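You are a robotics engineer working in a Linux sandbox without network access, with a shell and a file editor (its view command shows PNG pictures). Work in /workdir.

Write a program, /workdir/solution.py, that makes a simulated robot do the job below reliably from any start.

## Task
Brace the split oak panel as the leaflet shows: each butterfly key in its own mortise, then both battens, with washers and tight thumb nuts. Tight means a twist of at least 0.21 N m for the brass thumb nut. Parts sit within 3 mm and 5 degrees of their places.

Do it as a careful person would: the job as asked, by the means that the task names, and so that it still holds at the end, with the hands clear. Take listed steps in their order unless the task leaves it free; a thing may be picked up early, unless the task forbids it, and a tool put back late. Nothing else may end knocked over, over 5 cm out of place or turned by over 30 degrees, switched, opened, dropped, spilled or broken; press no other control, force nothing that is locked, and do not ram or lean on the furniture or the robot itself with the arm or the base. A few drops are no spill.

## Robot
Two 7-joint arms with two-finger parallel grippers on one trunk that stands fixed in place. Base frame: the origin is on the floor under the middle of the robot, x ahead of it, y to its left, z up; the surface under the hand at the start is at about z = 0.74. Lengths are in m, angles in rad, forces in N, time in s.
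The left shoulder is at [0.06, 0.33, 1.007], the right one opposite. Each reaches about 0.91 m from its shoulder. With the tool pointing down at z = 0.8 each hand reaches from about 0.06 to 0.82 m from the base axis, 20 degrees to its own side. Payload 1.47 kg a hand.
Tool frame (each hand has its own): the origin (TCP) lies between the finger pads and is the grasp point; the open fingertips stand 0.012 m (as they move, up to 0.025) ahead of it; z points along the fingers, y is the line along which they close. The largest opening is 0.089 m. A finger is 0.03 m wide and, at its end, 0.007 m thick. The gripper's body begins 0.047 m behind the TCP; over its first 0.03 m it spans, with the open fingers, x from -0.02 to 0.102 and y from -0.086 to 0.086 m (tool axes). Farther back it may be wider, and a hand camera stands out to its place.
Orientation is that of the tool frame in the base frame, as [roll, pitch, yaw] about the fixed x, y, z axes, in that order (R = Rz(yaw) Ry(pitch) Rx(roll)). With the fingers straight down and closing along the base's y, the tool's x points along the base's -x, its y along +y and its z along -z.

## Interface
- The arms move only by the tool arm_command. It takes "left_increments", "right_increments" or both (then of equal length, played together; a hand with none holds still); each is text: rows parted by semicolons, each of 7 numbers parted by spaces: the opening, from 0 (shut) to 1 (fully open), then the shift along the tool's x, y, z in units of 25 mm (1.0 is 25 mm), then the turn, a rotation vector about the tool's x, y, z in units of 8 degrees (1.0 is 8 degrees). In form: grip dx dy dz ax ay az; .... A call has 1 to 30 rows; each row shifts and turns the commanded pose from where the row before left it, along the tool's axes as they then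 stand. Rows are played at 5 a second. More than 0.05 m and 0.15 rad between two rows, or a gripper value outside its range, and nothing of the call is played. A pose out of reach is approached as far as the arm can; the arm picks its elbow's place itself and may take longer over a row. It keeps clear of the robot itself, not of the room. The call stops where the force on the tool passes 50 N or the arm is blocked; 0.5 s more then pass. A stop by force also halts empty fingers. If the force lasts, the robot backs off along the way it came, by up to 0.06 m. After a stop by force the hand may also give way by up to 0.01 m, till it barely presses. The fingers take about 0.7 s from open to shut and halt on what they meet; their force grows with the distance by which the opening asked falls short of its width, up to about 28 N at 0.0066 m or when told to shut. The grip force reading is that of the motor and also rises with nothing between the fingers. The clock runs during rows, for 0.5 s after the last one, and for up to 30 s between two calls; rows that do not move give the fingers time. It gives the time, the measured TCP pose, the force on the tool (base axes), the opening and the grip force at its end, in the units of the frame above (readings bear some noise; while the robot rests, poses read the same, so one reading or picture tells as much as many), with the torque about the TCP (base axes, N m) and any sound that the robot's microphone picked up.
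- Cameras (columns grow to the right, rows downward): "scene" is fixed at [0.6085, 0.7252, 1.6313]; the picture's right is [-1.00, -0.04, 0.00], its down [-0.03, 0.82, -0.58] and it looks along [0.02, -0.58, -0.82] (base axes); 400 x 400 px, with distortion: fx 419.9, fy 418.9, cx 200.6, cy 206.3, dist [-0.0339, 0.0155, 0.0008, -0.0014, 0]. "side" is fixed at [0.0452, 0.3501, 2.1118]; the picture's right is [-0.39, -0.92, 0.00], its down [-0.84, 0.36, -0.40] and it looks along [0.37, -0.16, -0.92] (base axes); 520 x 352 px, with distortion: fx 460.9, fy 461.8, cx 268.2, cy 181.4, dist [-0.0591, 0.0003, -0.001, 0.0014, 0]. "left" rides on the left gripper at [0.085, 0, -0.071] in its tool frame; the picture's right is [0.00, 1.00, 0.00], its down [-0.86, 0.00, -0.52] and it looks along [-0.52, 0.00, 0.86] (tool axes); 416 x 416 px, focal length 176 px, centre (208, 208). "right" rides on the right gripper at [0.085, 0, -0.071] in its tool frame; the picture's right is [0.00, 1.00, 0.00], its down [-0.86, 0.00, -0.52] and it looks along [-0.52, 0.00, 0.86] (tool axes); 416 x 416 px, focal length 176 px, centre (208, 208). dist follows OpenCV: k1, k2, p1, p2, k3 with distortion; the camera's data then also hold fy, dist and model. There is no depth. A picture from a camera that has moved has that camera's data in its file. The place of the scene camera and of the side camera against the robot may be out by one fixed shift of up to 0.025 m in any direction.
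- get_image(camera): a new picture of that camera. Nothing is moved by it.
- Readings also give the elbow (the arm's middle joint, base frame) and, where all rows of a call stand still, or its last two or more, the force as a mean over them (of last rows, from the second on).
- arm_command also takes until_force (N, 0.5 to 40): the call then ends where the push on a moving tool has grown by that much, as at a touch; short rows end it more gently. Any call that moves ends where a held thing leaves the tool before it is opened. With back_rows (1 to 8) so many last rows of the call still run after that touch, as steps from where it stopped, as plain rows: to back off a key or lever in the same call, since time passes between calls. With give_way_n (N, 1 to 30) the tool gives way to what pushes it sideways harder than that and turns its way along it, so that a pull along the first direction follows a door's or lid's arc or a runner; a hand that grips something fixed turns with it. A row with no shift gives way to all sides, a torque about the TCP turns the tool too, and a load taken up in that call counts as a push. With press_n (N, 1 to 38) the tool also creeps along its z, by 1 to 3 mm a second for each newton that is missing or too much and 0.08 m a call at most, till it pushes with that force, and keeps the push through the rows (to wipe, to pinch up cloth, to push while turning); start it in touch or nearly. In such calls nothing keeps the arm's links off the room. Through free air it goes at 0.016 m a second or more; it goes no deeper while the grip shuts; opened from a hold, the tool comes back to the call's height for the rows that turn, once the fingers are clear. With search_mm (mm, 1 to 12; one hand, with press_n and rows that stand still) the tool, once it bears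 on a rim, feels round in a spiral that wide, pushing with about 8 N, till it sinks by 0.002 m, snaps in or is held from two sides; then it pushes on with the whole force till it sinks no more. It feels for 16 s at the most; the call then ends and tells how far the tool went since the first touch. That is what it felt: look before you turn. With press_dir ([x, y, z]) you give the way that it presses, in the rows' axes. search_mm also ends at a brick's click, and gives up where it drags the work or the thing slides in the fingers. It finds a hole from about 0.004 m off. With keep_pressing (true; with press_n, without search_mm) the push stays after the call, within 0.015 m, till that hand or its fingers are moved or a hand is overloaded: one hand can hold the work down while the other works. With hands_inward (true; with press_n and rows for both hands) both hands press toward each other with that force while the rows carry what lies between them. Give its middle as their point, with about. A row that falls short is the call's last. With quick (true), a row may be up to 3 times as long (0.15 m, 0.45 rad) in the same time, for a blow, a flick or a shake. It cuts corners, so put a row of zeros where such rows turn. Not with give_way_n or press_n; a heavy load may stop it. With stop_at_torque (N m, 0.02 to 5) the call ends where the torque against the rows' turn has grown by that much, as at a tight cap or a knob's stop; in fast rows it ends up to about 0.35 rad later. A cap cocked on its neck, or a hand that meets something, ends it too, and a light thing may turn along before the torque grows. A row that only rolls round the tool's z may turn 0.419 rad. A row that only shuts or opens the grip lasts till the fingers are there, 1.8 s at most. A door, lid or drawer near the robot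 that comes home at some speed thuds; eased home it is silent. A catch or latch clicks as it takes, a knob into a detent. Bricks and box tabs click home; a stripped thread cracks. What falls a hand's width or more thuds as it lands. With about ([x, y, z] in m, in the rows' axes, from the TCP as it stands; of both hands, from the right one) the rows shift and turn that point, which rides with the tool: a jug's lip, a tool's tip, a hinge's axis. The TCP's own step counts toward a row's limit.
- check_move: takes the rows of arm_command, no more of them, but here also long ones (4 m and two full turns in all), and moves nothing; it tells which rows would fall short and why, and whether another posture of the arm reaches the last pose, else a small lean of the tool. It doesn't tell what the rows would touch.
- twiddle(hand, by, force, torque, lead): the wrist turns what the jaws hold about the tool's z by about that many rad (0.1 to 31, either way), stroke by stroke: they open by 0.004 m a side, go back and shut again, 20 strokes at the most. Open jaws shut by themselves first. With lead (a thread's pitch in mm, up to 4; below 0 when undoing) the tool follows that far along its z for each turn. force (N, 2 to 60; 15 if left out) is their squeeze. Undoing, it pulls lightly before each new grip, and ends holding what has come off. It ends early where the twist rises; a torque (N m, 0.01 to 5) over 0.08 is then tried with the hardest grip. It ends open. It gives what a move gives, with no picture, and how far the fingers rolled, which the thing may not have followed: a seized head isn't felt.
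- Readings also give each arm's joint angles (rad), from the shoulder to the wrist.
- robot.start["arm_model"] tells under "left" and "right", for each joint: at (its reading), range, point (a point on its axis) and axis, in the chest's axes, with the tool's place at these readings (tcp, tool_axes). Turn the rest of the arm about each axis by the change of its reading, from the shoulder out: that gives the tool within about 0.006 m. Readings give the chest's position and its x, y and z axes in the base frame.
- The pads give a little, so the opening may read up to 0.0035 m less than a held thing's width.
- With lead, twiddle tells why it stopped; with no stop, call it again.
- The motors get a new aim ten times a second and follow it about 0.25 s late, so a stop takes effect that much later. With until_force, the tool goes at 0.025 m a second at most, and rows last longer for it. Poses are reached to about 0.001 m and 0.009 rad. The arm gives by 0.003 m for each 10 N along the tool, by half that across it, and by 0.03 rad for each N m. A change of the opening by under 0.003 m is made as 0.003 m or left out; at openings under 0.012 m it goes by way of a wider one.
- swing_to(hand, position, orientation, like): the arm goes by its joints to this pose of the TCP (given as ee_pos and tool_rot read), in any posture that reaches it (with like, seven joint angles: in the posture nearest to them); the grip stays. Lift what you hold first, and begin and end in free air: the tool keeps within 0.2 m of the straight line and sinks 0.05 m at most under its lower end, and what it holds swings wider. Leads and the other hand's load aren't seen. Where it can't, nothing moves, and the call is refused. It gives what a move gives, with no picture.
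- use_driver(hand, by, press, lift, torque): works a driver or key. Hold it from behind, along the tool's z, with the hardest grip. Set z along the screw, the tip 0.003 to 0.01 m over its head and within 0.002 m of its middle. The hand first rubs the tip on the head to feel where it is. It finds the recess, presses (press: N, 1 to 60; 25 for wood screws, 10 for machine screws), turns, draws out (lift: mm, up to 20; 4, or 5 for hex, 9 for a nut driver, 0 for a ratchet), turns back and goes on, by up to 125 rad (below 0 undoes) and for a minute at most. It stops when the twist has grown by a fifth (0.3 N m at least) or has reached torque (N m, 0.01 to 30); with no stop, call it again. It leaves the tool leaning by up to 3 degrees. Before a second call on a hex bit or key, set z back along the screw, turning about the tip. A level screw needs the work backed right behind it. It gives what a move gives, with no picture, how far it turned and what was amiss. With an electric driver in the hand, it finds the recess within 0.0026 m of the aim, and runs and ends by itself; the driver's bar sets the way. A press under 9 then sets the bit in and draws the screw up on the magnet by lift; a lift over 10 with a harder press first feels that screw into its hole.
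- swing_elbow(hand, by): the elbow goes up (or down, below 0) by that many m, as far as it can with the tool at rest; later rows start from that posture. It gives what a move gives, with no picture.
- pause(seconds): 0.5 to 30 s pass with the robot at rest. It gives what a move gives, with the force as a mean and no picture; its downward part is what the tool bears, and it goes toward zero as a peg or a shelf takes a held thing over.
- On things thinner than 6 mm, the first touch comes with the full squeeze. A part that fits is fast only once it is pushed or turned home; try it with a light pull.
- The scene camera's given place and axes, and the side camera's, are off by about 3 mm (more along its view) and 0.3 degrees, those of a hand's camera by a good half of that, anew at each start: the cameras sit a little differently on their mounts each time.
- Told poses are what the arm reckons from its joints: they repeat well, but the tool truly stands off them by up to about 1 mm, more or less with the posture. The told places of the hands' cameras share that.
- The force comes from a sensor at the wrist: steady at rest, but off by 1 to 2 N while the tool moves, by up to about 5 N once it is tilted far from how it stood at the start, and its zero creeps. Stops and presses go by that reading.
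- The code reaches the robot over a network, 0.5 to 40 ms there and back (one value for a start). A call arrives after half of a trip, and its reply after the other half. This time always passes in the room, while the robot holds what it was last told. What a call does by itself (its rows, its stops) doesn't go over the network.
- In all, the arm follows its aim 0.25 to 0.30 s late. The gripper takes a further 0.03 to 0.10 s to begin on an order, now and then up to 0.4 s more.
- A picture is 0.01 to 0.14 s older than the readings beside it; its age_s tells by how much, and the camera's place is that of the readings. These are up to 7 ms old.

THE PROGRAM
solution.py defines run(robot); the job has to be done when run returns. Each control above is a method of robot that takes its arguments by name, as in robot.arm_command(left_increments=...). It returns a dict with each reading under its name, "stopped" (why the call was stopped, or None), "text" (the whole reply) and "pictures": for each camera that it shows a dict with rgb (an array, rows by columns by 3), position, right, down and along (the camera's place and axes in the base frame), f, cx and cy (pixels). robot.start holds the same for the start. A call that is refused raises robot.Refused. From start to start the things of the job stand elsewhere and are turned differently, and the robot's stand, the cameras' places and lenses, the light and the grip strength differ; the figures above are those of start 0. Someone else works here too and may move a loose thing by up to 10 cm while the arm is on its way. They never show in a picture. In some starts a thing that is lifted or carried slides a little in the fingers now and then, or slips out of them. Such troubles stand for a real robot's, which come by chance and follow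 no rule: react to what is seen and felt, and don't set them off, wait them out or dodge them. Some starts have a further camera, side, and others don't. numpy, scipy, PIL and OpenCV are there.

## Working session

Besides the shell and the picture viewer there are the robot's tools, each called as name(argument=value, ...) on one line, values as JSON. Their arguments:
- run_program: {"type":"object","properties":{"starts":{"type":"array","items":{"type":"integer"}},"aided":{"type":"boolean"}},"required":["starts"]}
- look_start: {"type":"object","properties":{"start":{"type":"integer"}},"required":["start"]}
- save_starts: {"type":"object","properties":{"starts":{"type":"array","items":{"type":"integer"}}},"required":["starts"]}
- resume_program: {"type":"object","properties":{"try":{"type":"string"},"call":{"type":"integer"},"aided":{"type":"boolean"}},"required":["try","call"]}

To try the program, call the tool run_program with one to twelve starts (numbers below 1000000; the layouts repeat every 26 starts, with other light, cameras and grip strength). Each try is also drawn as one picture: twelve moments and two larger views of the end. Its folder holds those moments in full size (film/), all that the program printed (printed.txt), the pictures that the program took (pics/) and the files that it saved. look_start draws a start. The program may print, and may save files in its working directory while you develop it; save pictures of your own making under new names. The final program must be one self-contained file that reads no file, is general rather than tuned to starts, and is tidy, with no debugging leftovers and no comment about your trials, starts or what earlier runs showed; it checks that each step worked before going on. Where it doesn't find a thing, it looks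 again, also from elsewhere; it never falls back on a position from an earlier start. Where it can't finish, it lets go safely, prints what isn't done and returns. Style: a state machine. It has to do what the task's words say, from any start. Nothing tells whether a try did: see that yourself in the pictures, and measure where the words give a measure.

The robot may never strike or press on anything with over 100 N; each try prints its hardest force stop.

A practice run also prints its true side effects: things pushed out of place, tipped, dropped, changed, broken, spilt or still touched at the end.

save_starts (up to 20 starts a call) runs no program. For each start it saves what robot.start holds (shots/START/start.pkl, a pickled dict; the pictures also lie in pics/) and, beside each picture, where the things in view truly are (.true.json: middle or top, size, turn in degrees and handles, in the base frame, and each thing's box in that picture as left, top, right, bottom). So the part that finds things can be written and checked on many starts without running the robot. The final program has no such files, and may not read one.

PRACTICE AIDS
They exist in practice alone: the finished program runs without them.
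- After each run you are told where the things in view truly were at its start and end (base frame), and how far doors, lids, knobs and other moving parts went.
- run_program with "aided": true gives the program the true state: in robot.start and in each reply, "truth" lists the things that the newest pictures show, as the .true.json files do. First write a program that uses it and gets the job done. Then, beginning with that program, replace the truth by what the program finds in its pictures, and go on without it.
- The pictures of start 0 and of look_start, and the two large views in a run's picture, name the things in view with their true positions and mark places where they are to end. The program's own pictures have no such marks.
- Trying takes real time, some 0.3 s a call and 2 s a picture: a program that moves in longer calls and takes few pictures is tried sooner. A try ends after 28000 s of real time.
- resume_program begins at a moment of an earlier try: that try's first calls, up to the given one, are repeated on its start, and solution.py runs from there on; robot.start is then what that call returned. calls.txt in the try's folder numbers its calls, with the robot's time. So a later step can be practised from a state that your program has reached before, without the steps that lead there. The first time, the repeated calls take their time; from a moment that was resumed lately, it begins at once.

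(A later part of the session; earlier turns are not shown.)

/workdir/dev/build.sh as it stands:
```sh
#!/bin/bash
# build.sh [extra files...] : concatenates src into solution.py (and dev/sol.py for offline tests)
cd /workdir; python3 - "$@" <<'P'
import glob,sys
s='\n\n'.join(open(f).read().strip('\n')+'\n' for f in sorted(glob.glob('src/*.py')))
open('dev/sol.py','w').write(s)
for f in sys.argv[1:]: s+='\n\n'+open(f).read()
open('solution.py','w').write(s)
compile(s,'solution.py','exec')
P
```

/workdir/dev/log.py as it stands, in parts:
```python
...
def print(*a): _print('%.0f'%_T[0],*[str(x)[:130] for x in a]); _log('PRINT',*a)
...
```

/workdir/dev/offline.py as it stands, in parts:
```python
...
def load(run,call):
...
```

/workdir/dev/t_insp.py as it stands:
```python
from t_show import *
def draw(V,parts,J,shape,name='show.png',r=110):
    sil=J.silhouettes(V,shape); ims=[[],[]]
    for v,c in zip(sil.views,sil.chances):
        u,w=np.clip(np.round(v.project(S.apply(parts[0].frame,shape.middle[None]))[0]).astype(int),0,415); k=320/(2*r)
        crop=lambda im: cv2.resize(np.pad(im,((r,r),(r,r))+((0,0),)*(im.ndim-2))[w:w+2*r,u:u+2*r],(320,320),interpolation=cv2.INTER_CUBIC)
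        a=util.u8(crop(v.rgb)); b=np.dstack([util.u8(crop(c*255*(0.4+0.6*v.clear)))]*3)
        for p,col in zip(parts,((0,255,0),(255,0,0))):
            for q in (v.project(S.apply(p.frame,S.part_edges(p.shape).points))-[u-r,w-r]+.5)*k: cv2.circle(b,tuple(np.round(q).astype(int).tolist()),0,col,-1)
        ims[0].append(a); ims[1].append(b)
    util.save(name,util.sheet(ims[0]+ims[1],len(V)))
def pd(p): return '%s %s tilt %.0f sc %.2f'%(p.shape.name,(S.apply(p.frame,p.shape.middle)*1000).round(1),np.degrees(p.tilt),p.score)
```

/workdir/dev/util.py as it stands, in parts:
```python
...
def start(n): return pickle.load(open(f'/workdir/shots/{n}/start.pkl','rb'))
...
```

```bash
cd /workdir && sed -n 290,560p src/g_job.py
```

```text
        self.loose.remove(self.part)
        self.last_seen = self.part.position

    def drag(self):
        part = self.part
        self.picks += 1
        options = []
        for cost, name, tool, way in islice(drags(part, self.relief(but=part), self.failed_grips), 8):
            onward = self.plan_grip(replace(part, frame=pose(way) @ part.frame), but=part)
            options.append((cost + (onward.cost if onward else 10.0), name, tool, way))
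        if not options:
            self.take_up()
            raise Setback(f"there is no way to get at the {part.shape.name}")
        _, name, tool, way = min(options, key=lambda option: option[0])
        self.failed_grips.append(tool)
        self.use(name)
        self.travel(raised(tool, 0.025), 0.0)
        self.take_up()
        if not self.hand.feel(-0.030, 3.0):
            raise Setback(f"the fingertips did not meet the {part.shape.name}")
        self.hand.press(DRAG_FORCE, way)
        self.hand.go(raised(self.hand.tool, 0.035))
        self.leads = [part.position + way[:2]]
        return State.CHOOSE

    def sighting(self, views, part):
        """The part as these views show it on the table near where it was last seen, or None."""
        half = part.shape.length / 2 + 0.025
        grid = Grid.around(part.position, half, half, 0.002 if part.shape is BATTEN else 0.001)
        found = match([self.table_only(view) for view in views], (part.shape,), grid)
        return next((other for other in found
                     if distance(other.position, part.position) < 0.015 and other.score > LEAST_MATCH), None)

    def pick(self):
        self.use(self.grip.hand)
        self.picks += 1
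        hand, part, name = self.hand, self.part, self.part.shape.name
        if not part.inspected:
            seen = self.sighting(self.look_down(part.position, 0.19), part)
            part.frame = seen.frame if seen else part.frame
            self.grip = seen and self.plan_grip(part, (hand.name,))
        grip = self.grip
        if grip:
            self.failed_grips.append(grip.tool)     # till it has worked
            self.travel(backed_off(grip.tool, HOVER), grip.opening)
        self.take_up()
        if not grip or not (part.inspected or self.shows([hand.look()], part) > LEAST_BETWEEN_FINGERS):
            raise Setback(f"the {name} does not lie as it did")
        hand.settle(backed_off(grip.tool, np.ptp(part.corners()[:, 2])), within=0.0006, tries=2)
        if hand.feel_to(grip.tool, 4.0):
            if hand.tool[2, 3] > grip.tool[2, 3] + 0.003:
                raise Setback(f"the fingers met something on their way down round the {name}")
            hand.go(backed_off(hand.tool, 0.001))
        hand.open_to(0.0)
        excess = hand.opening - grip.hold.width
        if excess < -0.004 or hand.opening > grip.opening - 0.003:
            raise Setback(f"the fingers closed to {hand.opening * 1000:.0f} mm, which is not the {name}")
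        hand.held, hand.held_width = Part(part.shape, grip.hold.squared(part, hand.tool)), hand.opening
        hand.feel(0.012, 12.0)
        self.failed_grips.pop()
        self.place, self.fit_tries = grip.place if excess < 0.003 else None, 0
        return State.FIT if self.place else State.SET_DOWN

    def landings(self, lean, spot):
        """The frames that the held part may have on a spot of the table, with the tool leaning so."""
        hand, held = self.hand, self.hand.held
        tool = FINGERS_DOWN @ pose(turn=lean)
        part = replace(held, frame=tool @ held.frame)
        fingers = apply(tool, finger_points(round(hand.held_width + RELEASE, 3)))
        foot = (*part.position, min(part.corners()[:, 2].min(), fingers[:, 2].min() - 0.0005))
        return [flat(*spot, yaw) @ pose(np.negative(foot)) @ part.frame for yaw in np.radians(np.arange(0, 360, 30))]

    def plan_landing(self, lean):
        """The frame to lay the held part down in that best suits the next grip, or None."""
        hand, held, relief = self.hand, self.hand.held, self.relief()
        spots = [spot for room in (0.06, 0.035, 0.01) for spot in sorted(
            relief.free_spots(held.shape.length / 2 + room),
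            key=lambda spot: distance(spot, hand.tool[:3, 3]) + distance(spot, self.panel[:3, 3]))[::2]
            if 0.3 < distance(spot, SHOULDER["left"]) < 0.66]
        options = []
        for spot in spots:
            frames = self.landings(lean, spot)
            for some in (frames[:4], frames[4:8], frames[8:]):
                cost, frame = best_landing(hand.name, held.frame, some, relief, hand.held_width + RELEASE)
                if frame is not None:
                    onward = self.plan_grip(levelled(lying(Part(held.shape, frame)), relief))
                    options.append((cost + (onward.cost if onward else 20.0) + 0.01 * len(options), frame))
            if len(options) >= 18:
                break
        return min(options, key=lambda option: option[0], default=(0.0, None))[1]

    def set_down(self):
        """Lay the held part on the bare table, as near upright as the tool can lean it."""
        hand, held = self.hand, self.hand.held
        lean = righting(held.shape, held.frame)[1]
        frames = (self.plan_landing(share * lean) for share in (1.0, 0.85, 0.6, 0.0))
        frame = next((frame for frame in frames if frame is not None), None)
        if frame is None:
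            raise Setback(f"there is no free spot for the {held.shape.name}")
        self.travel(raised(frame @ np.linalg.inv(held.frame), 0.018))
        hand.feel(-0.026, 3.0)
        part = Part(held.shape, hand.tool @ held.frame)
        self.let_go()
        if self.part.tilt < 0.01 and part.tilt < 0.05 and self.fit_tries == 0:
            self.loose.append(Part(held.shape, flat(*part.position, TABLE_Z, heading(part.frame))))
        else:
            self.last_seen, self.leads = part.position, [part.position]
        return State.CHOOSE

    def let_go(self):
        hand = self.hand
        hand.held = None
        hand.open_to(hand.opening + RELEASE)
        hand.go(backed_off(hand.tool, 0.035))

    # ----------------------------------------------------------------------- fitting it

    def measure_hold(self, view):
        """Fit the held part's frame to its edges in a picture. Flat pads leave it only a slide or a swing."""
        held = self.hand.held
        closing = np.abs(held.frame[1, :3])
        spread = (*np.array([0.002, 0.002, 0.0005]) * (1 - 0.85 * closing), *(0.004 + 0.016 * closing))
        fits = {slide: fit_pose([view], part_edges(held.shape), held.frame @ flat(0.0, 0.0, -slide), spread,
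                                (5, 3, 2), in_hand=True) for slide in (0.0, 0.003, 0.006)}

        def merit(slide):       # a slide looks much like a shift to one side, of which there can be but little
            shift = np.linalg.inv(held.frame) @ fits[slide].frame[:, 3]
            return fits[slide].match - 0.2 * (slide > 0) - 0.15 * (math.hypot(*shift[:2]) / 0.002) ** 2

        fit = fits[max(fits, key=merit)]
        if fit.match < 0.5:
            raise Setback(f"the {held.shape.name} has shifted in the fingers")
        held.frame = fit.frame

    def measure_panel(self, views):
        """The panel's frame as the arm reckons it in this posture."""
        held = self.hand.held
        fitted = [part.corners(0.002) for part in self.fitted]
        views = [view.without(fitted + [Part(held.shape, view.tool @ held.frame).corners(0.002)]) for view in views]
        fit = fit_pose(views, panel_edges(self.open_mortises), self.panel,
                       (0.002, 0.002, 0.001, 0.002, 0.002, 0.01), (5, 3, 2), faint=0.6)
        if fit.match < 0.6:
            raise Setback("the panel is not where it was")
        self.panel = flat(*fit.frame[:2, 3], self.panel[2, 3], heading(fit.frame))

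    def fit(self):
        hand, place, held = self.hand, self.place, self.hand.held
        self.fit_tries += 1
        _, frame = best_landing(hand.name, held.frame, same_ways(place.shape, self.panel @ place.seat),
                                self.relief(), hand.held_width + RELEASE)
        if frame is None:
            return State.SET_DOWN
        seat = np.linalg.inv(self.panel) @ frame

        def over_seat(height):
            return raised(self.panel @ seat @ np.linalg.inv(held.frame), height)

        def height():
            return hand.tool[2, 3] - over_seat(0.0)[2, 3]

        self.travel(over_seat(place.entry + 0.035))
        views = [hand.look()]
        self.measure_hold(views[0])
        hand.go(over_seat(place.entry + 0.012))
        self.measure_panel(views + [hand.look()])
        hand.settle(over_seat(place.entry + 0.003))
        for _ in range(3):
            hand.feel(place.slide - height() - 0.003, 4.0, shift=0.003)
            if height() < place.slide + 0.0025:
                break
            hand.press(10.0, search_mm=3)
        hand.press(10.0)
        hand.check_hold()
        if height() > place.slide + 0.002:
            raise Setback(f"the {place.name} stops {(height() - place.slide) * 1000:.0f} mm short")
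        self.last_seen = frame[:2, 3]
        if place.shape is NUT:
            return State.THREAD
        self.let_go()
        return State.CHECK

    def around_nut(self, height, turn):
        """The upright pose that grips a nut this high over its seat, with the wrist turned so far."""
        x, y, z = (self.panel @ self.place.seat)[:3, 3]
        return tool_pose((x, y, z + height + 0.004 + fingertip(NUT.width)),
                         bearing(self.hand.name, (x, y)) + math.pi + turn)

    def regrip_nut(self, height, turn):
        hand = self.hand
        hand.open_to(NUT.width + RELEASE)
        hand.roll(hand.turn - turn)
        hand.settle(tool_pose(self.around_nut(height, turn)[:3, 3], yaw_and_lean(hand.tool)[0]), within=0.0006, tries=1)
        hand.open_to(0.0)
        if abs(hand.opening - NUT.width) > 0.003:
            raise Setback(f"the {self.place.name} is not between the fingers")

    def thread(self):
        """Run the nut down its stud, stroke by stroke under a light push, till it begins to bind."""
        if not self.hand.held:
            self.use(min(SIDE, key=lambda name: self.place.price(name, self.panel)))
            self.travel(self.around_nut(0.03, STROKE / 2), NUT.width + RELEASE)
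        self.hand.held = None
        for stroke in range(MAX_STROKES):
            sunk = stroke * STROKE / (2 * math.pi) * THREAD_PITCH_MM / 1000
            self.regrip_nut(max(self.place.slide - sunk, 0.0), STROKE / 2)
            if self.hand.roll(STROKE, press_n=4.0, stop_at_torque=0.1):
                return State.TIGHTEN
        raise Setback(f"the {self.place.name} does not take its thread")

    def tighten(self):
        """Tighten the nut, and prove by the wrist's reading that it sits on its stud and stands the twist."""
        hand = self.hand
        for _ in range(4):
            self.regrip_nut(0.0, 0.0)
            hand.call("twiddle", hand=hand.name, by=3.0, force=25, torque=TWIST, lead=THREAD_PITCH_MM)
            unloaded = hand.twist
            self.regrip_nut(0.0, 0.0)
            if hand.twist_up_to(unloaded + PROOF_TWIST):
                self.place.done, self.last_seen = True, None
                self.let_go()
                return State.CHOOSE
        raise Setback(f"the {self.place.name} does not get tight")

    def check(self):
        part = Part(self.place.shape, self.panel @ self.place.seat)
        if self.shows([self.hand.look(), *self.look_down(part.position, 0.20)], part) < LEAST_SEATED:
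            raise Setback(f"the {self.place.name} is not to be seen in its place")
        self.place.done, self.last_seen = True, None
        return State.CHOOSE

    # ----------------------------------------------------------------------- setbacks and the end

    def recover(self):
        hand = self.hand
        if self.palette is None:
            return State.LOCATE
        if hand.held:
            self.last_seen = Part(hand.held.shape, hand.tool @ hand.held.frame).position
        low = hand.tool[2, 3] < self.panel[2, 3] + STUD_HEIGHT + 0.035
        if hand.holding and not (low and hand.feel(0.045, 20.0)):
            self.use(hand.name)
            return State.FIT if self.place and self.fit_tries < 2 else State.SET_DOWN
        if low or hand.held:
            self.let_go()
        return State.CHOOSE

    def finish(self):
        for place in self.places:
            if not place.done:
                print(f"not done: the {place.name}")
        if self.hand.holding:
            self.hand.feel(TABLE_Z - self.hand.tool[2, 3], 3.0, shift=0.01)
        if self.panel is not None:
            self.let_go()
            self.park()
        return State.DONE


def run(robot):
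    Job(robot).run()
```

```bash
cd /workdir && cat dev/offline.py dev/resume.py dev/log.py dev/lg; ls dev runs | head -100
```

```text
import sys,glob,gzip,pickle,types; sys.path.insert(0,'/workdir/dev')
import numpy as np, cv2, sol as S
np.set_printoptions(precision=3,suppress=True,linewidth=200)
def load(run,call):
    f=sorted(glob.glob(f'/workdir/runs/{run}/s_{call:04d}_*.pkl.gz'))[0]; D=pickle.load(gzip.open(f,'rb'))
    shapes={s.name:s for s in (*S.KEYS,S.BATTEN,S.WASHER,S.NUT)}
    P=lambda p: p and S.Part(shapes[p[0]],p[1],0.9,p[2])
    J=S.Job(types.SimpleNamespace(start=D['readings']))
    J.panel,J.leaflet,J.bare=D['panel'],D['leaflet'],cv2.imdecode(D['bare'],0).astype(np.float32)/255
    J.loose=[P(p) for p in D['loose']]; J.strangers=[P(p) for p in D['strangers']]
    J.palette=S.Palette(); J.palette.counts={k:v.astype(np.float32) for k,v in D['palette'].items()}
    J.last_seen,J.leads,J.failed_grips,J.fit_tries=D['last_seen'],D['leads'],D['failed'],D['fit_tries']
    for p,d in zip(J.places,D['done']): p.done=d
    for n,(m,h,w,g,c) in D['hands'].items(): H=J.hands[n]; H.mount,H.held,H.held_width,H.grip,H.cast=m,P(h),w,g,c
    J.hand=J.hands[D['hand']]; J.part=P(D['part']); J.place=next((p for p in J.places if p.name==D['place']),None)
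    return J
#!/usr/bin/env python3
# resume.py RUN CALL [STATE] [extra.py]: builds solution.py that takes up the job from a state dump
import sys,glob,base64,subprocess,zlib,gzip
run,call=sys.argv[1],int(sys.argv[2])
f=(glob.glob(f'/workdir/runs/{run}/s_{call:04d}_{sys.argv[3] if len(sys.argv)>3 else 0}.pkl.gz') or sorted(glob.glob(f'/workdir/runs/{run}/s_{call:04d}_*.pkl.gz')))[-1]
state=sys.argv[3] if len(sys.argv)>3 else ''
blob=base64.b64encode(zlib.compress(gzip.open(f,'rb').read(),9)).decode()
open('/workdir/dev/_resume.py','w').write(f'''
import base64 as _b64, zlib as _zl
def restored(robot):
    D=_pickle.loads(_zl.decompress(_b64.b64decode("{blob}")))
    shapes={{s.name:s for s in (*KEYS,BATTEN,WASHER,NUT)}}
    P=lambda p: p and Part(shapes[p[0]],p[1],0.9,p[2])
    for k,v in D['readings'].items(): robot.start.setdefault(k,v)
    J=Job(robot); _JOB[0]=J; _N[0]={call}
    J.panel,J.leaflet,J.bare=D['panel'],D['leaflet'],cv2.imdecode(D['bare'],0).astype(np.float32)/255
    J.loose=[P(p) for p in D['loose']]; J.strangers=[P(p) for p in D['strangers']]
    J.palette=Palette(); J.palette.counts={{k:v.astype(np.float32) for k,v in D['palette'].items()}}
    J.last_seen,J.leads,J.failed_grips,J.fit_tries=D['last_seen'],D['leads'],D['failed'],D['fit_tries']
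    for p,d in zip(J.places,D['done']): p.done=d
    for n,(m,h,w,g,c) in D['hands'].items(): H=J.hands[n]; H.mount,H.held,H.held_width,H.grip,H.cast=m,P(h),w,g,c
    J.hand=J.hands[D['hand']]; J.part=P(D['part']); J.place=next((p for p in J.places if p.name==D['place']),None)
    return J,State[("{state}" or D['state']).upper()]
def run(robot):
    J,s=restored(robot); J.run(s)
''')
subprocess.run(['/workdir/dev/build.sh','dev/log.py','dev/_resume.py',*sys.argv[4:]],check=True)
print(f)
import pickle as _pickle, sys as _sys, re as _re, time as _time
np.set_printoptions(precision=1,suppress=True,linewidth=200)
_count=[0]; _L=open('log.txt','w'); _T=[0.0]; _N=[0]; _JOB=[None]; _SEEN={}
def _log(*a): _L.write('%6.1f #%d '%(_T[0],_N[0])+' '.join(str(x) for x in a)+'\n'); _L.flush()
_print=print
def print(*a): _print('%.0f'%_T[0],*[str(x)[:130] for x in a]); _log('PRINT',*a)
def _six(A,B):
    d=np.linalg.inv(A)@B; return np.r_[d[:3,3],Rotation.from_matrix(d[:3,:3]).as_rotvec()]*1000
def _state():
    f=_sys._getframe(1)
    while f and f.f_code.co_name.upper() not in State.__members__: f=f.f_back
    return f.f_code.co_name if f else 'x'
_look=Hand.look
def _logged_look(self):
    v=_look(self)
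    tag=_state()+('D' if _sys._getframe(1).f_code.co_name=='look_from' else '')
    J=_JOB[0]
    _pickle.dump(dict(png=cv2.imencode('.png',v.rgb.astype(np.uint8))[1],f=v.focal,cx=208.,cy=208.,tool=v.tool,opening=v.opening,mount=v.mount,cast=v.cast,hand=self.name,t=self.readings['t'],truth=self.readings.get('truth'),
        panel=J and J.panel,leaflet=J and J.leaflet,held=self.held and (self.held.shape.name,self.held.frame),place=J and J.place and J.place.name,done=J and [p.name for p in J.places if p.done],part=J and J.part and (J.part.shape.name,J.part.frame)),open('v_%03d_%s_%s.pkl'%(_count[0],self.name[0],tag),'wb'))
    _log('  look',_count[0],tag); v.number=_count[0]; _count[0]+=1
    return v
Hand.look=_logged_look
_call=Hand.call
def _logged_call(self,control,**k):
    j0=self.read('joint angles'); p0=self.tool; t0=self.readings['t']
    r=_call(self,control,**k); _N[0]+=1; _T[0]=self.readings['t']
    if control.startswith('swing'): _log('    SWING',self.name[0],control,np.round(j0,2).tolist(),'->',np.round(self.read('joint angles'),2).tolist(),'tool moved',_six(p0,self.tool)[:3],r['stopped'],'%.1fs'%(_T[0]-t0)); return r
    if control!='get_image':
        opt={a:b for a,b in k.items() if 'increments' not in a and a not in('press_dir','hand')}
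        if control=='arm_command' and _sys._getframe(2).f_code.co_name=='go' and _sys._getframe(2).f_locals.get('_') is not None: _log('    RETRY go from',p0[:3,3]*1000,'to',self.tool[:3,3]*1000,'goal',_sys._getframe(2).f_locals['goals'][-1][:3,3]*1000)
        short=_re.findall(r'fell short[^\n]*|[^\n]*(?:first touch|sound|rolled|search)[^\n]*',r['text'])
        if opt or r['stopped'] or short or _sys._getframe(2).f_code.co_name=='open_to':
            _log('   ',self.name[0],control[:7],opt,'pos',self.tool[:3,3]*1000,'w %.1f'%(self.opening*1000),'F',self.read('ft_force'),'Tz %.3f'%self.read('wrist_torque')[2],'yaw %.3f'%yaw_and_lean(self.tool)[0],'j7 %.2f'%self.turn,'STOP '+r['stopped'][:70] if r['stopped'] else '',[s[:160] for s in short] or '')
    return r
Hand.call=_logged_call
_fit_pose=fit_pose
def fit_pose(views,edges,frame,*a,**k):
    r=_fit_pose(views,edges,frame,*a,**k); n=_sys._getframe(1).f_code.co_name
    if n!='search': _log('  fit',n,_six(frame,r.frame),'match %.2f seen %.2f'%(r.match,r.seen))
    return r
def _parts(tr): return [(t['name'].split()[-1][:3]+t['name'][0],*[round(c*1000) for c in t['centre']],t['yaw'],t.get('tilt')) for t in tr or [] if any(k in t['name'] for k in('key','batten','washer','thumb'))]
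def _near(J,kind,at):
    return sorted([p for p in _parts(J.hand.readings.get('truth')) if p[0][:3]==kind[:3]],key=lambda p:np.linalg.norm(p[1:3]-np.array(at[:2])*1000))[:1]
def _pd(p): return '%s %s tilt %.0f yaw %.0f sc %.2f'%(p.shape.name,apply(p.frame,p.shape.middle)*1000,np.degrees(p.tilt),np.degrees(heading(p.frame)),p.score)
_search=Silhouettes.search
def _logged_search(self,spot,relief):
    p=_search(self,spot,relief); _log('  found',_pd(p),'truth',_near(_JOB[0],p.shape.kind,p.position)); return p
Silhouettes.search=_logged_search
_shows=Job.shows
def _logged_shows(self,views,part):
    r=_shows(self,views,part); _log('  shows %.2f'%r,part.shape.name,apply(part.frame,part.shape.middle)*1000,'truth',_near(self,part.shape.kind,part.position)); return r
Job.shows=_logged_shows
def _dump(J,name):
    P=lambda p: p and (p.shape.name,p.frame,p.inspected)
    _pickle.dump(dict(state=name,panel=J.panel,leaflet=J.leaflet,bare=cv2.imencode('.png',(J.bare*255).astype(np.uint8))[1],loose=[P(p) for p in J.loose],strangers=[P(p) for p in J.strangers],done=[p.done for p in J.places],hand=J.hand and J.hand.name,
        palette=J.palette and {k:v.astype(np.uint16) for k,v in J.palette.counts.items()},last_seen=J.last_seen,leads=J.leads,failed=J.failed_grips,fit_tries=J.fit_tries,
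        hands={n:(h.mount,P(h.held),h.held_width,h.grip,h.cast) for n,h in J.hands.items()},part=P(J.part),place=J.place and J.place.name,readings={k:v for k,v in J.hands['left'].readings.items() if k.startswith(('left_','right_'))}),__import__('gzip').open('s_%04d_%s.pkl.gz'%(_N[0],name),'wb',1))
def _gd(g,part):
    yaw,lean=yaw_and_lean(g.tool); l=lean@g.tool[:3,:3]; h=g.hold.squared(part,g.tool); p=apply(h,np.array(g.hold.point))
    ax=(part.frame[:3,:3]@g.hold.axis)@g.tool[:3,:3]
    return f'{g.hand[0]} w{g.hold.width*1000:.0f} t{l[1]:.2f} r{l[0]:.2f} skew{np.arccos(min(ax[1],1)):.2f} u{p[0]*1000:.0f} d{(fingertip(g.hold.width)-p[2])*1000:.1f} o{(g.opening-g.hold.width)*1000:.0f} c{g.cost:.2f} {g.place.name if g.place else "STAGE"}'
def _wrap(name):
    f=getattr(Job,name)
    def g(self,*a,**k):
        _JOB[0]=self; c0=_time.process_time()
        if name in('recover','thread','choose','set_down'): _dump(self,name)
        _log(name.upper(),self.hand and self.hand.name,self.place.name if name in('fit','tighten','check') else '')
        try: r=f(self,*a,**k)
        finally:
            if name=='pick' and self.grip: _log('  grip',_pd(self.part),_gd(self.grip,self.part))
        if name=='survey': _log('  loose',[(p.shape.name[:7],*np.round(p.position,3).tolist(),round(float(p.score),2)) for p in self.loose],'strangers',[(p.shape.name[:7],*np.round(p.position,3).tolist(),round(float(p.score),2)) for p in self.strangers])
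        if name=='calibrate': _log('  panel',self.panel[:3,3]*1000)
        if name=='search': _log('  leads',np.array(self.leads)*1000 if not self.leads else [(l*1000).round().tolist() for l in self.leads])
        if _time.process_time()-c0>8: _log('  CPU %.0f'%(_time.process_time()-c0))
        return r
    setattr(Job,name,g)
for _s in State:
    if _s is not State.DONE: _wrap(_s.name.lower())
_sighting=Job.sighting
def _logged_sighting(self,view,part):
    r=_sighting(self,view,part); _log('  sight',part.shape.name,r and ('%.2f'%r.score,(r.position-part.position)*1000)); return r
Job.sighting=_logged_sighting
_settle=Hand.settle
def _logged_settle(self,goal,**k):
    _settle(self,goal,**k); _log('  settled',(self.tool[:3,3]-goal[:3,3])*1000,_six(goal,self.tool)[3:],'goal',goal[:3,3]*1000)
Hand.settle=_logged_settle
_go=Hand.go
def _logged_go(self,*goals,**k):
    try: _go(self,*goals,**k)
    except Setback:
        _log('  MISS',self.name,'at',self.tool[:3,3]*1000,'goal',goals[-1][:3,3]*1000,'miss %.3f %.2f'%self.miss(goals[-1]),'span %.3f turn %.2f'%wrist(self.name,goals[-1]),self.read('joint angles').round(2).tolist(),'|',' '.join(l for l in self.readings['text'].split('\n') if not _re.match(r'(left|right|chest|t:)',l))[:300]); raise
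Hand.go=_logged_go
_tw=Hand.twist_up_to
def _logged_tw(self,twist):
    seen=[]; play=self.play
    def p(*a,**k): r=play(*a,**k); seen.append(round(self.twist*100)); return r
    self.play=p
    try: r=_tw(self,twist)
    finally: del self.play
    _log('  PROOF',r,'%.3f'%twist,seen); return r
Hand.twist_up_to=_logged_tw
_plan_landing=Job.plan_landing
def _logged_landing(self,lean):
    r=_plan_landing(self,lean); _log('  landing lean',np.round(lean,2).tolist(),r is not None and _pd(Part(self.hand.held.shape,r))); return r
Job.plan_landing=_logged_landing
#!/bin/bash
# lg RUN [FROM TO]: compact log
f=$(ls -d /workdir/runs/$1* | head -1)/log.txt
if [ -z "$2" ]; then grep -E "PRINT|  grip |  found|landing|CPU|leads" $f | cut -c1-190
else awk -v a=$2 -v b=$3 '$1>=a && $1<=b' $f | grep -v "  look " | cut -c1-${4:-210}; fi
dev:
_resume.py
ba.py
base.py
build.sh
drops.py
e1.py
e2.py
e3.py
e4.py
e5.py
e6.py
lg
log.py
offline.py
resume.py
sol.py
t_bend.py
t_chamfer.py
t_col.py
t_detect.py
t_drag.py
t_hold.py
t_hold2.py
t_hold3.py
t_hover.py
t_hunt.py
t_insp.py
t_joints.py
t_panel.py
t_plan.py
t_regress.py
t_show.py
t_slide.py
t_slide2.py
t_stuck.py
t_ud.py
t_wide.py
t_x.py
t_z.py
util.py
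x_dragtest.py
x_drop.py
x_inject.py
x_locate.py
x_nut.py
x_rows.py
x_unflip.py

runs:
003_start0
004_start0
005_start0
006_start0
007_start0
008_start0
009_start0
009_start1
009_start2
009_start3
009_start4
009_start5
009_start6
009_start7
009_start8
010_start10
010_start11
010_start12
010_start13
010_start14
010_start15
010_start16
010_start9
011_start17
011_start18
011_start19
011_start20
011_start21
011_start22
011_start23
011_start24
011_start25
012_start1
013_start0
013_start2
014_start2
015_start10
015_start11
015_start12
015_start13
015_start14
015_start3
015_start4
015_start5
015_start6
015_start7
015_start8
015_start9
016_start10
016_start11
```

```bash
cd /workdir && ls runs | tail -20; grep -nE "MISS|SWING|PRINT|PICK|FIT|RECOVER|grip " runs/021_start106/log.txt | sed -n 1,60p | cut -c1-330; python3 - <<'P'
import pickle
d=pickle.load(open('/workdir/shots/0/start.pkl','rb'))
for j in d['arm_model']['left']['joints'] if 'joints' in d['arm_model']['left'] else d['arm_model']['left']: print(j)
P
```

```text
019_start39
019_start40
019_start41
020_start4
020_start6
021_start104
021_start105
021_start106
021_start107
021_start108
021_start109
021_start110
021_start111
021_start112
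021_start113
021_start114
021_start115
022_start106
023_start106
024_start106
2:   2.8 #1     SWING l swing_to [1.07, -0.43, -0.4, 2.08, -0.16, 1.47, -2.42] -> [-0.56, -0.38, -0.05, 2.19, -0.01, 1.34, -0.6] tool moved [  6.5 402.8  40.4] None 2.8s
3:   5.8 #2     SWING r swing_to [1.44, -0.5, -0.85, 2.08, -0.38, 1.42, -2.42] -> [-0.56, -0.38, -0.05, 2.19, -0.02, 1.34, -0.6] tool moved [  63.5 -353.3    6.9] None 3.0s
7:  12.3 #4     SWING r swing_elbow [0.24, 0.66, 0.7, 1.41, -0.43, 1.23, 1.54] -> [0.61, 0.56, 0.17, 1.43, -0.1, 1.17, 1.35] tool moved [ 0.1  0.4 -0.5] None 1.4s
9:  16.4 #7     SWING r swing_elbow [0.46, 0.59, 0.38, 1.4, -0.22, 1.2, 0.13] -> [0.46, 0.59, 0.38, 1.4, -0.22, 1.2, 0.13] tool moved [ 0.1 -0.1 -0. ] None 0.9s
11:  21.1 #10     SWING r swing_elbow [0.31, 0.64, 0.6, 1.4, -0.36, 1.22, -1.09] -> [0.32, 0.63, 0.58, 1.4, -0.35, 1.22, -1.1] tool moved [ 0.1 -0.2  0.2] None 1.2s
14:  30.2 #15     SWING r swing_to [-0.37, -0.4, -0.2, 2.19, -0.08, 1.34, -0.53] -> [-0.55, -0.39, -0.05, 2.19, -0.02, 1.33, -0.59] tool moved [1.6 1.1 2. ] None 0.9s
27:  63.9 #37     SWING l swing_to [-0.14, -0.42, -0.38, 2.18, -0.16, 1.35, -0.46] -> [-0.55, -0.38, -0.05, 2.19, -0.02, 1.34, -0.59] tool moved [0.6 0.4 1.7] None 1.2s
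30:  74.1 #43     SWING r swing_elbow [0.23, -0.65, 0.35, 2.77, 0.29, 0.85, -0.24] -> [0.43, -0.62, 0.16, 2.78, 0.13, 0.83, -0.11] tool moved [-0.3 -0.  -0.5] None 1.1s
34:  74.1 #44 PICK right 
43:  92.2 #52   grip extra large key [ 513.2 -173.1  751. ] tilt 0 yaw 161 sc 0.80 r w75 t0.00 r0.00 skew0.00 u-0 d2.0 o14 c0.13 extra large key
44:  92.2 #52 FIT right extra large key
61: 107.5 #66 PICK right 
62: 113.3 #68     SWING r swing_to [-0.04, -0.44, -0.47, 2.19, -0.2, 1.35, -0.42] -> [-0.55, -0.38, -0.04, 2.19, -0.02, 1.34, -0.59] tool moved [-0.2 -0.4  0.5] None 1.4s
71: 126.7 #76   grip large key [603.7 436.4 751. ] tilt 0 yaw 8 sc 0.80 l w64 t0.00 r0.00 skew0.00 u0 d2.0 o18 c0.09 large key
72: 126.7 #76 FIT left large key
88: 146.2 #90 PICK left 
97: 158.2 #98   grip medium key [375.2 349.9 751. ] tilt 0 yaw 139 sc 0.72 l w53 t0.00 r0.00 skew0.00 u0 d2.0 o18 c0.10 medium key
98: 158.2 #98 FIT left medium key
116: 194.6 #114 PICK left 
117: 199.6 #116     SWING l swing_to [-0.61, -0.38, 0.0, 2.19, 0.0, 1.34, -0.62] -> [-0.56, -0.39, -0.04, 2.19, -0.02, 1.33, -0.6] tool moved [-0.8  0.3  1.2] None 0.9s
120: 208.2 #120     SWING r swing_elbow [0.06, 0.7, 0.37, 1.53, -0.28, 0.96, -0.61] -> [0.28, 0.67, 0.09, 1.53, -0.07, 0.94, -0.73] tool moved [ 0.2  0.  -0.5] None 1.1s
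127: 214.1 #125   grip small key [ 644.7 -117.6  751. ] tilt 0 yaw 154 sc 0.82 r w42 t0.00 r0.00 skew0.00 u0 d8.0 o18 c1.03 STAGE
133: 222.7 #129 PICK right 
134: 228.1 #131     SWING r swing_elbow [0.04, -0.44, -0.53, 2.17, -0.22, 1.37, -0.4] -> [-0.2, -0.4, -0.34, 2.18, -0.13, 1.35, -0.48] tool moved [ 0.  -0.3  0.1] None 1.1s
135: 229.2 #132     SWING r swing_to [-0.2, -0.4, -0.34, 2.18, -0.13, 1.35, -0.48] -> [-0.56, -0.38, -0.05, 2.19, -0.02, 1.34, -0.6] tool moved [-2.6 -1.  -0.1] None 1.1s
138: 239.4 #136     SWING l swing_elbow [0.47, 0.7, 0.61, 1.6, 2.68, -0.98, -1.38] -> [0.57, 0.67, 0.46, 1.59, 2.81, -0.96, -1.48] tool moved [ 0.   0.1 -0.2] None 1.1s
145: 246.8 #143   grip small key [358.6 -21.2 751. ] tilt 0 yaw 120 sc 0.00 l w42 t0.00 r0.00 skew0.00 u0 d2.0 o18 c0.09 small key
146: 246.8 #143 FIT left small key
147: 250.7 #144   MISS left at [516.  198.1 858.4] goal [562.1 262.2 840.6] miss 0.081 0.48 span 0.438 turn -1.43 [-0.46, 1.4, 1.66, 1.6, 1.75, -1.66, -3.06] | 
148: 250.7 #144 PRINT fit: the left hand did not get where it was sent (out of reach)
149: 250.7 #144 RECOVER left 
150: 256.5 #146     SWING l swing_elbow [-1.66, 0.85, 1.84, 1.74, 2.33, -1.65, -2.92] -> [-1.7, 0.7, 1.73, 1.72, 2.46, -1.56, -3.05] tool moved [ 0.2 -0.  -0. ] None 1.0s
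151: 256.5 #146 PRINT recover: swing_to was refused: it found no way there; nothing moved
152: 256.5 #146 RECOVER left 
153: 259.0 #148     SWING l swing_elbow [-1.69, 0.7, 1.73, 1.71, 2.46, -1.56, -3.05] -> [-1.69, 0.7, 1.73, 1.71, 2.46, -1.56, -3.05] tool moved [0. 0. 0.] None 0.8s
154: 259.0 #148 PRINT recover: swing_to was refused: it found no way there; nothing moved
155: 259.0 #148 RECOVER left 
156: 261.6 #150     SWING l swing_elbow [-1.69, 0.7, 1.73, 1.72, 2.46, -1.56, -3.05] -> [-1.69, 0.7, 1.73, 1.72, 2.46, -1.56, -3.05] tool moved [-0. -0. -0.] None 0.9s
157: 261.6 #150 PRINT recover: swing_to was refused: it found no way there; nothing moved
158: 261.6 #150 RECOVER left 
159: 264.1 #152     SWING l swing_elbow [-1.69, 0.7, 1.73, 1.72, 2.46, -1.56, -3.05] -> [-1.69, 0.7, 1.73, 1.72, 2.46, -1.56, -3.05] tool moved [-0.  0.  0.] None 0.9s
160: 264.1 #152 PRINT recover: swing_to was refused: it found no way there; nothing moved
161: 264.1 #152 RECOVER left 
162: 266.6 #154     SWING l swing_elbow [-1.69, 0.69, 1.73, 1.72, 2.46, -1.56, -3.04] -> [-1.69, 0.69, 1.73, 1.72, 2.46, -1.56, -3.04] tool moved [ 0.  0. -0.] None 0.9s
163: 266.6 #154 PRINT recover: swing_to was refused: it found no way there; nothing moved
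164: 266.6 #154 RECOVER left 
165: 269.1 #156     SWING l swing_elbow [-1.69, 0.7, 1.73, 1.71, 2.46, -1.56, -3.05] -> [-1.69, 0.7, 1.73, 1.71, 2.46, -1.56, -3.05] tool moved [0. 0. 0.] None 0.9s
166: 269.1 #156 PRINT recover: swing_to was refused: it found no way there; nothing moved
167: 269.1 #156 RECOVER left 
168: 271.6 #158     SWING l swing_elbow [-1.69, 0.7, 1.73, 1.72, 2.46, -1.56, -3.04] -> [-1.69, 0.7, 1.73, 1.72, 2.46, -1.56, -3.04] tool moved [0. 0. 0.] None 0.9s
169: 271.6 #158 PRINT recover: swing_to was refused: it found no way there; nothing moved
170: 271.6 #158 RECOVER left 
171: 274.1 #160     SWING l swing_elbow [-1.69, 0.7, 1.73, 1.72, 2.46, -1.56, -3.05] -> [-1.69, 0.7, 1.73, 1.72, 2.46, -1.56, -3.05] tool moved [-0.   0.  -0.1] None 0.8s
172: 274.1 #160 PRINT recover: swing_to was refused: it found no way there; nothing moved
173: 274.1 #160 RECOVER left 
174: 276.7 #162     SWING l swing_elbow [-1.69, 0.7, 1.73, 1.71, 2.46, -1.56, -3.05] -> [-1.69, 0.7, 1.73, 1.71, 2.46, -1.56, -3.05] tool moved [-0.1 -0.  -0. ] None 0.9s
175: 276.7 #162 PRINT recover: swing_to was refused: it found no way there; nothing moved
176: 276.7 #162 RECOVER left 
177: 279.2 #164     SWING l swing_elbow [-1.69, 0.7, 1.73, 1.72, 2.45, -1.56, -3.05] -> [-1.69, 0.7, 1.73, 1.72, 2.45, -1.56, -3.05] tool moved [-0.  -0.1  0. ] None 0.9s
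178: 279.2 #164 PRINT recover: swing_to was refused: it found no way there; nothing moved
at
range
point
axis
slides
tcp
tool_axes
```

```bash
cd /workdir && cat dev/t_bend.py dev/x_unflip.py dev/x_inject.py; sed -n 1,60p dev/t_regress.py
```

```text
from offline import *
import math
def bend(hand,tool):
    reach,axis=tool[:3,3]-S.SHOULDER[hand],tool[:3,2]
    c=reach-S.WRIST_BACK*axis-S.WRIST_OFFSET*S.unit(reach-(reach@axis)*axis)
    span=np.linalg.norm(c)
    dip=math.atan2(-c[2],math.hypot(*c[:2]))+math.acos(np.clip((span**2+.351**2-.298**2)/(2*span*.351),-1,1))+.222
    out=S.unit(c*[1,1,0])
    return math.asin(np.clip(axis@(-math.sin(dip)*out-math.cos(dip)*S.UP),-1,1)),math.hypot(*c[:2])
if __name__=='__main__':
    R=[]
    for f in glob.glob('/workdir/runs/0[12][179]_*/s_*.gz')[::3]:
        r=pickle.load(gzip.open(f))['readings']
        for h in('left','right'):
            T=S.pose(r[h+'_ee_pos'],S.Rotation.from_euler('xyz',r[h+'_tool_rot']).as_rotvec()); j=r[h+'_joint angles']
            if abs(j[4])<1.5: R.append((bend(h,T)[0],math.asin(math.sin(j[5])*math.cos(j[4]))))
    R=np.array(R); e=R[:,0]-R[:,1]; print(len(R),np.percentile(e,[1,10,50,90,99]),np.percentile(R[:,1],[0,1,10,50]))
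    for d in (.3,.35,.4,.46,.55,.65,.75,.82):
        sp=S.SHOULDER['left'][:2]+[d,0]
        print(d,'overhead',[np.round(bend('left',S.overhead('left',sp,h)),2).tolist() for h in (.19,.26)],'close',[round(bend('left',S.close_up('left',sp,.11,t))[0],2) for t in (.75,2.2)])
def _swing(h,T,like):
    try:
        h.call("swing_to",hand=h.name,position=T[:3,3].tolist(),orientation=Rotation.from_matrix(T[:3,:3]).as_euler("xyz").tolist(),**({'like':list(like)} if like else {})); return True
    except Setback as e: _log('   ',str(e)[:200]); return False
def run(robot):
    J,s=restored(robot); h=J.hand; flipped=h.read('joint angles').tolist(); R=h.rest; P=R[:3,3]
    A=lambda: h.read('joint angles').round(2).tolist()
    _log('same posture',_swing(h,flat(.03,0,0)@R,flipped),A())
    _log('no like',_swing(h,flat(.03,-.03,0)@R,None),A())
    def rows(T):
        h.play(h.steps_through([T])+[np.zeros(6)]); h.call('swing_elbow',hand=h.name,by=.3); _log('  moved',h.tool[:3,3]*1000,'miss %.3f %.2f'%h.miss(T),A())
    _log('rest',_swing(h,R,REST_POSTURE),A())
    h.roll(-1.5); h.call('swing_elbow',hand=h.name,by=.3); _log('rolled',A())
    if _swing(h,R,REST_POSTURE): return _log('OK after roll',A())
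    for tilt in (0.4,0.8,1.2):
        T=pose(h.tool[:3,3]+[.05,.03,0],0.4*np.array([math.sin(.6),-math.cos(.6),0]))@pose(-h.tool[:3,3])@h.tool
        rows(T)
        if _swing(h,R,REST_POSTURE): return _log('OK after tilt',tilt,A())
        if _swing(h,h.tool,REST_POSTURE): return _log('OK in place after tilt',tilt,A())
# dev only: lets go of parts on the way now and then, to exercise the recovery
import random as _random
_RNG=[None]; _CHANCE=0.35; _LEFT=[5]
_travel=Job.travel
def _dropping_travel(J,goal,opening=None):
    h=J.hand
    if _RNG[0] is None: _RNG[0]=_random.Random(int(abs(sum(J.robot.start['left_ee_pos']))*1e4)+_SEED)
    rng=_RNG[0]
    if not(h.held and _LEFT[0]>0 and _state() in('fit','set_down') and rng.random()<_CHANCE*(0.3 if J.part.inspected else 1)*(1.5 if h.held.shape is NUT else 1)): return _travel(J,goal,opening)
    _LEFT[0]-=1
    steps=h.steps_through(J.relief().route(h,goal,h.opening))
    k=max(1,round(len(steps)*(rng.uniform(0.55,0.97) if rng.random()<0.7 else rng.uniform(0.1,0.6))))
    k=min(k,len(steps)-1); w=(h.held_width+0.004)/MAX_OPENING
    rows=[[0 if i<k else w,*np.divide(s[:3],ROW_SHIFT),*np.divide(s[3:],ROW_TURN)] for i,s in enumerate(steps[:k+3])]
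    for f in range(0,len(rows),30):
        h.call('arm_command',**{h.name+'_increments':';'.join(' '.join('%.5f'%v for v in r) for r in rows[f:f+30])})
    h.open_to(0.0)
    raise Setback('INJECTED drop of '+h.held.shape.name)
Job.travel=_dropping_travel
_SEED=0
# re-runs the close inspection on saved pictures; caches candidates
from t_insp import *
import re,os,multiprocessing as mp
def cases(run):
    L=open(f'/workdir/runs/{run}/log.txt').read().split('\n'); out=[]; lead=None; dump=None
    for i,l in enumerate(L):
        m=re.search(r'#(\d+) CHOOSE',l)
        if m: dump=int(m.group(1))
        m=re.search(r'leads \[\[(\S+), (\S+?)\]',l)
        if m: lead=np.array(m.groups(),float)/1000
        if ' INSPECT ' in l:
            nums=[]; old=[]
            for l2 in L[i+1:]:
                if re.search(r'#\d+ [A-Z_]+ (left|right)',l2): break
                m=re.search(r'look (\d+) inspectD',l2)
                if m: nums.append(int(m.group(1)))
                m=re.search(r'found (.*?) \[(.*?)\] tilt (\S+) yaw \S+ sc (\S+)',l2)
                if m: old.append((float(m.group(4)),m.group(1),m.group(3)))
            if len(nums)>1: out.append((run,dump,lead,nums,max(old,default=None),l.split()[0]))
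    return out
def work(c):
    run,dump,lead,nums,old,t=c; J=load(run,dump); V=[views(run,'%03d_*'%n)[0] for n in nums]
    sought=next((p.shape for p in J.next_places if J.missing(p.shape)>0),None)
    if sought is None: return None
    relief=J.relief(); half=.025+sought.length/4; sil=J.silhouettes(V,sought)
    found=[sil.search(n,relief) for n in sil.spots(relief,S.Grid.around(lead,half,half,.002))[:2]]
    p=max(found,key=lambda p:p.score,default=None)
    tr=[x for v in V for x in (v.truth or []) if sought.name.split()[-1] in x['name'] and (sought.kind!='key' or x['name'].startswith(sought.name[:-4]))]
    at=p.position if p else lead
    tr=min(tr,key=lambda x:np.linalg.norm(np.array(x['centre'][:2])-at),default=None)
    err=tr and p and np.linalg.norm(S.apply(p.frame,p.shape.middle)-tr['centre'])*1000
    return run,t,sought.name,p and (round(float(p.score),2),round(np.degrees(p.tilt))),'true tilt',tr and tr.get('tilt'),'err',err and round(float(err),1),'old',old and (old[0],old[2])
if __name__=='__main__':
    cv2.setNumThreads(1)
    C=[c for r in sys.argv[1:] for d in sorted(glob.glob(f'/workdir/runs/{r}*')) for c in cases(os.path.basename(d))]
    seen=set(); C=[c for c in C if (k:=(c[0],tuple((c[2]*100).round()))) not in seen and not seen.add(k)]
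    with mp.Pool(2) as P:
        for r in P.imap(work,C):
            if r: print(*r,flush=True)
```

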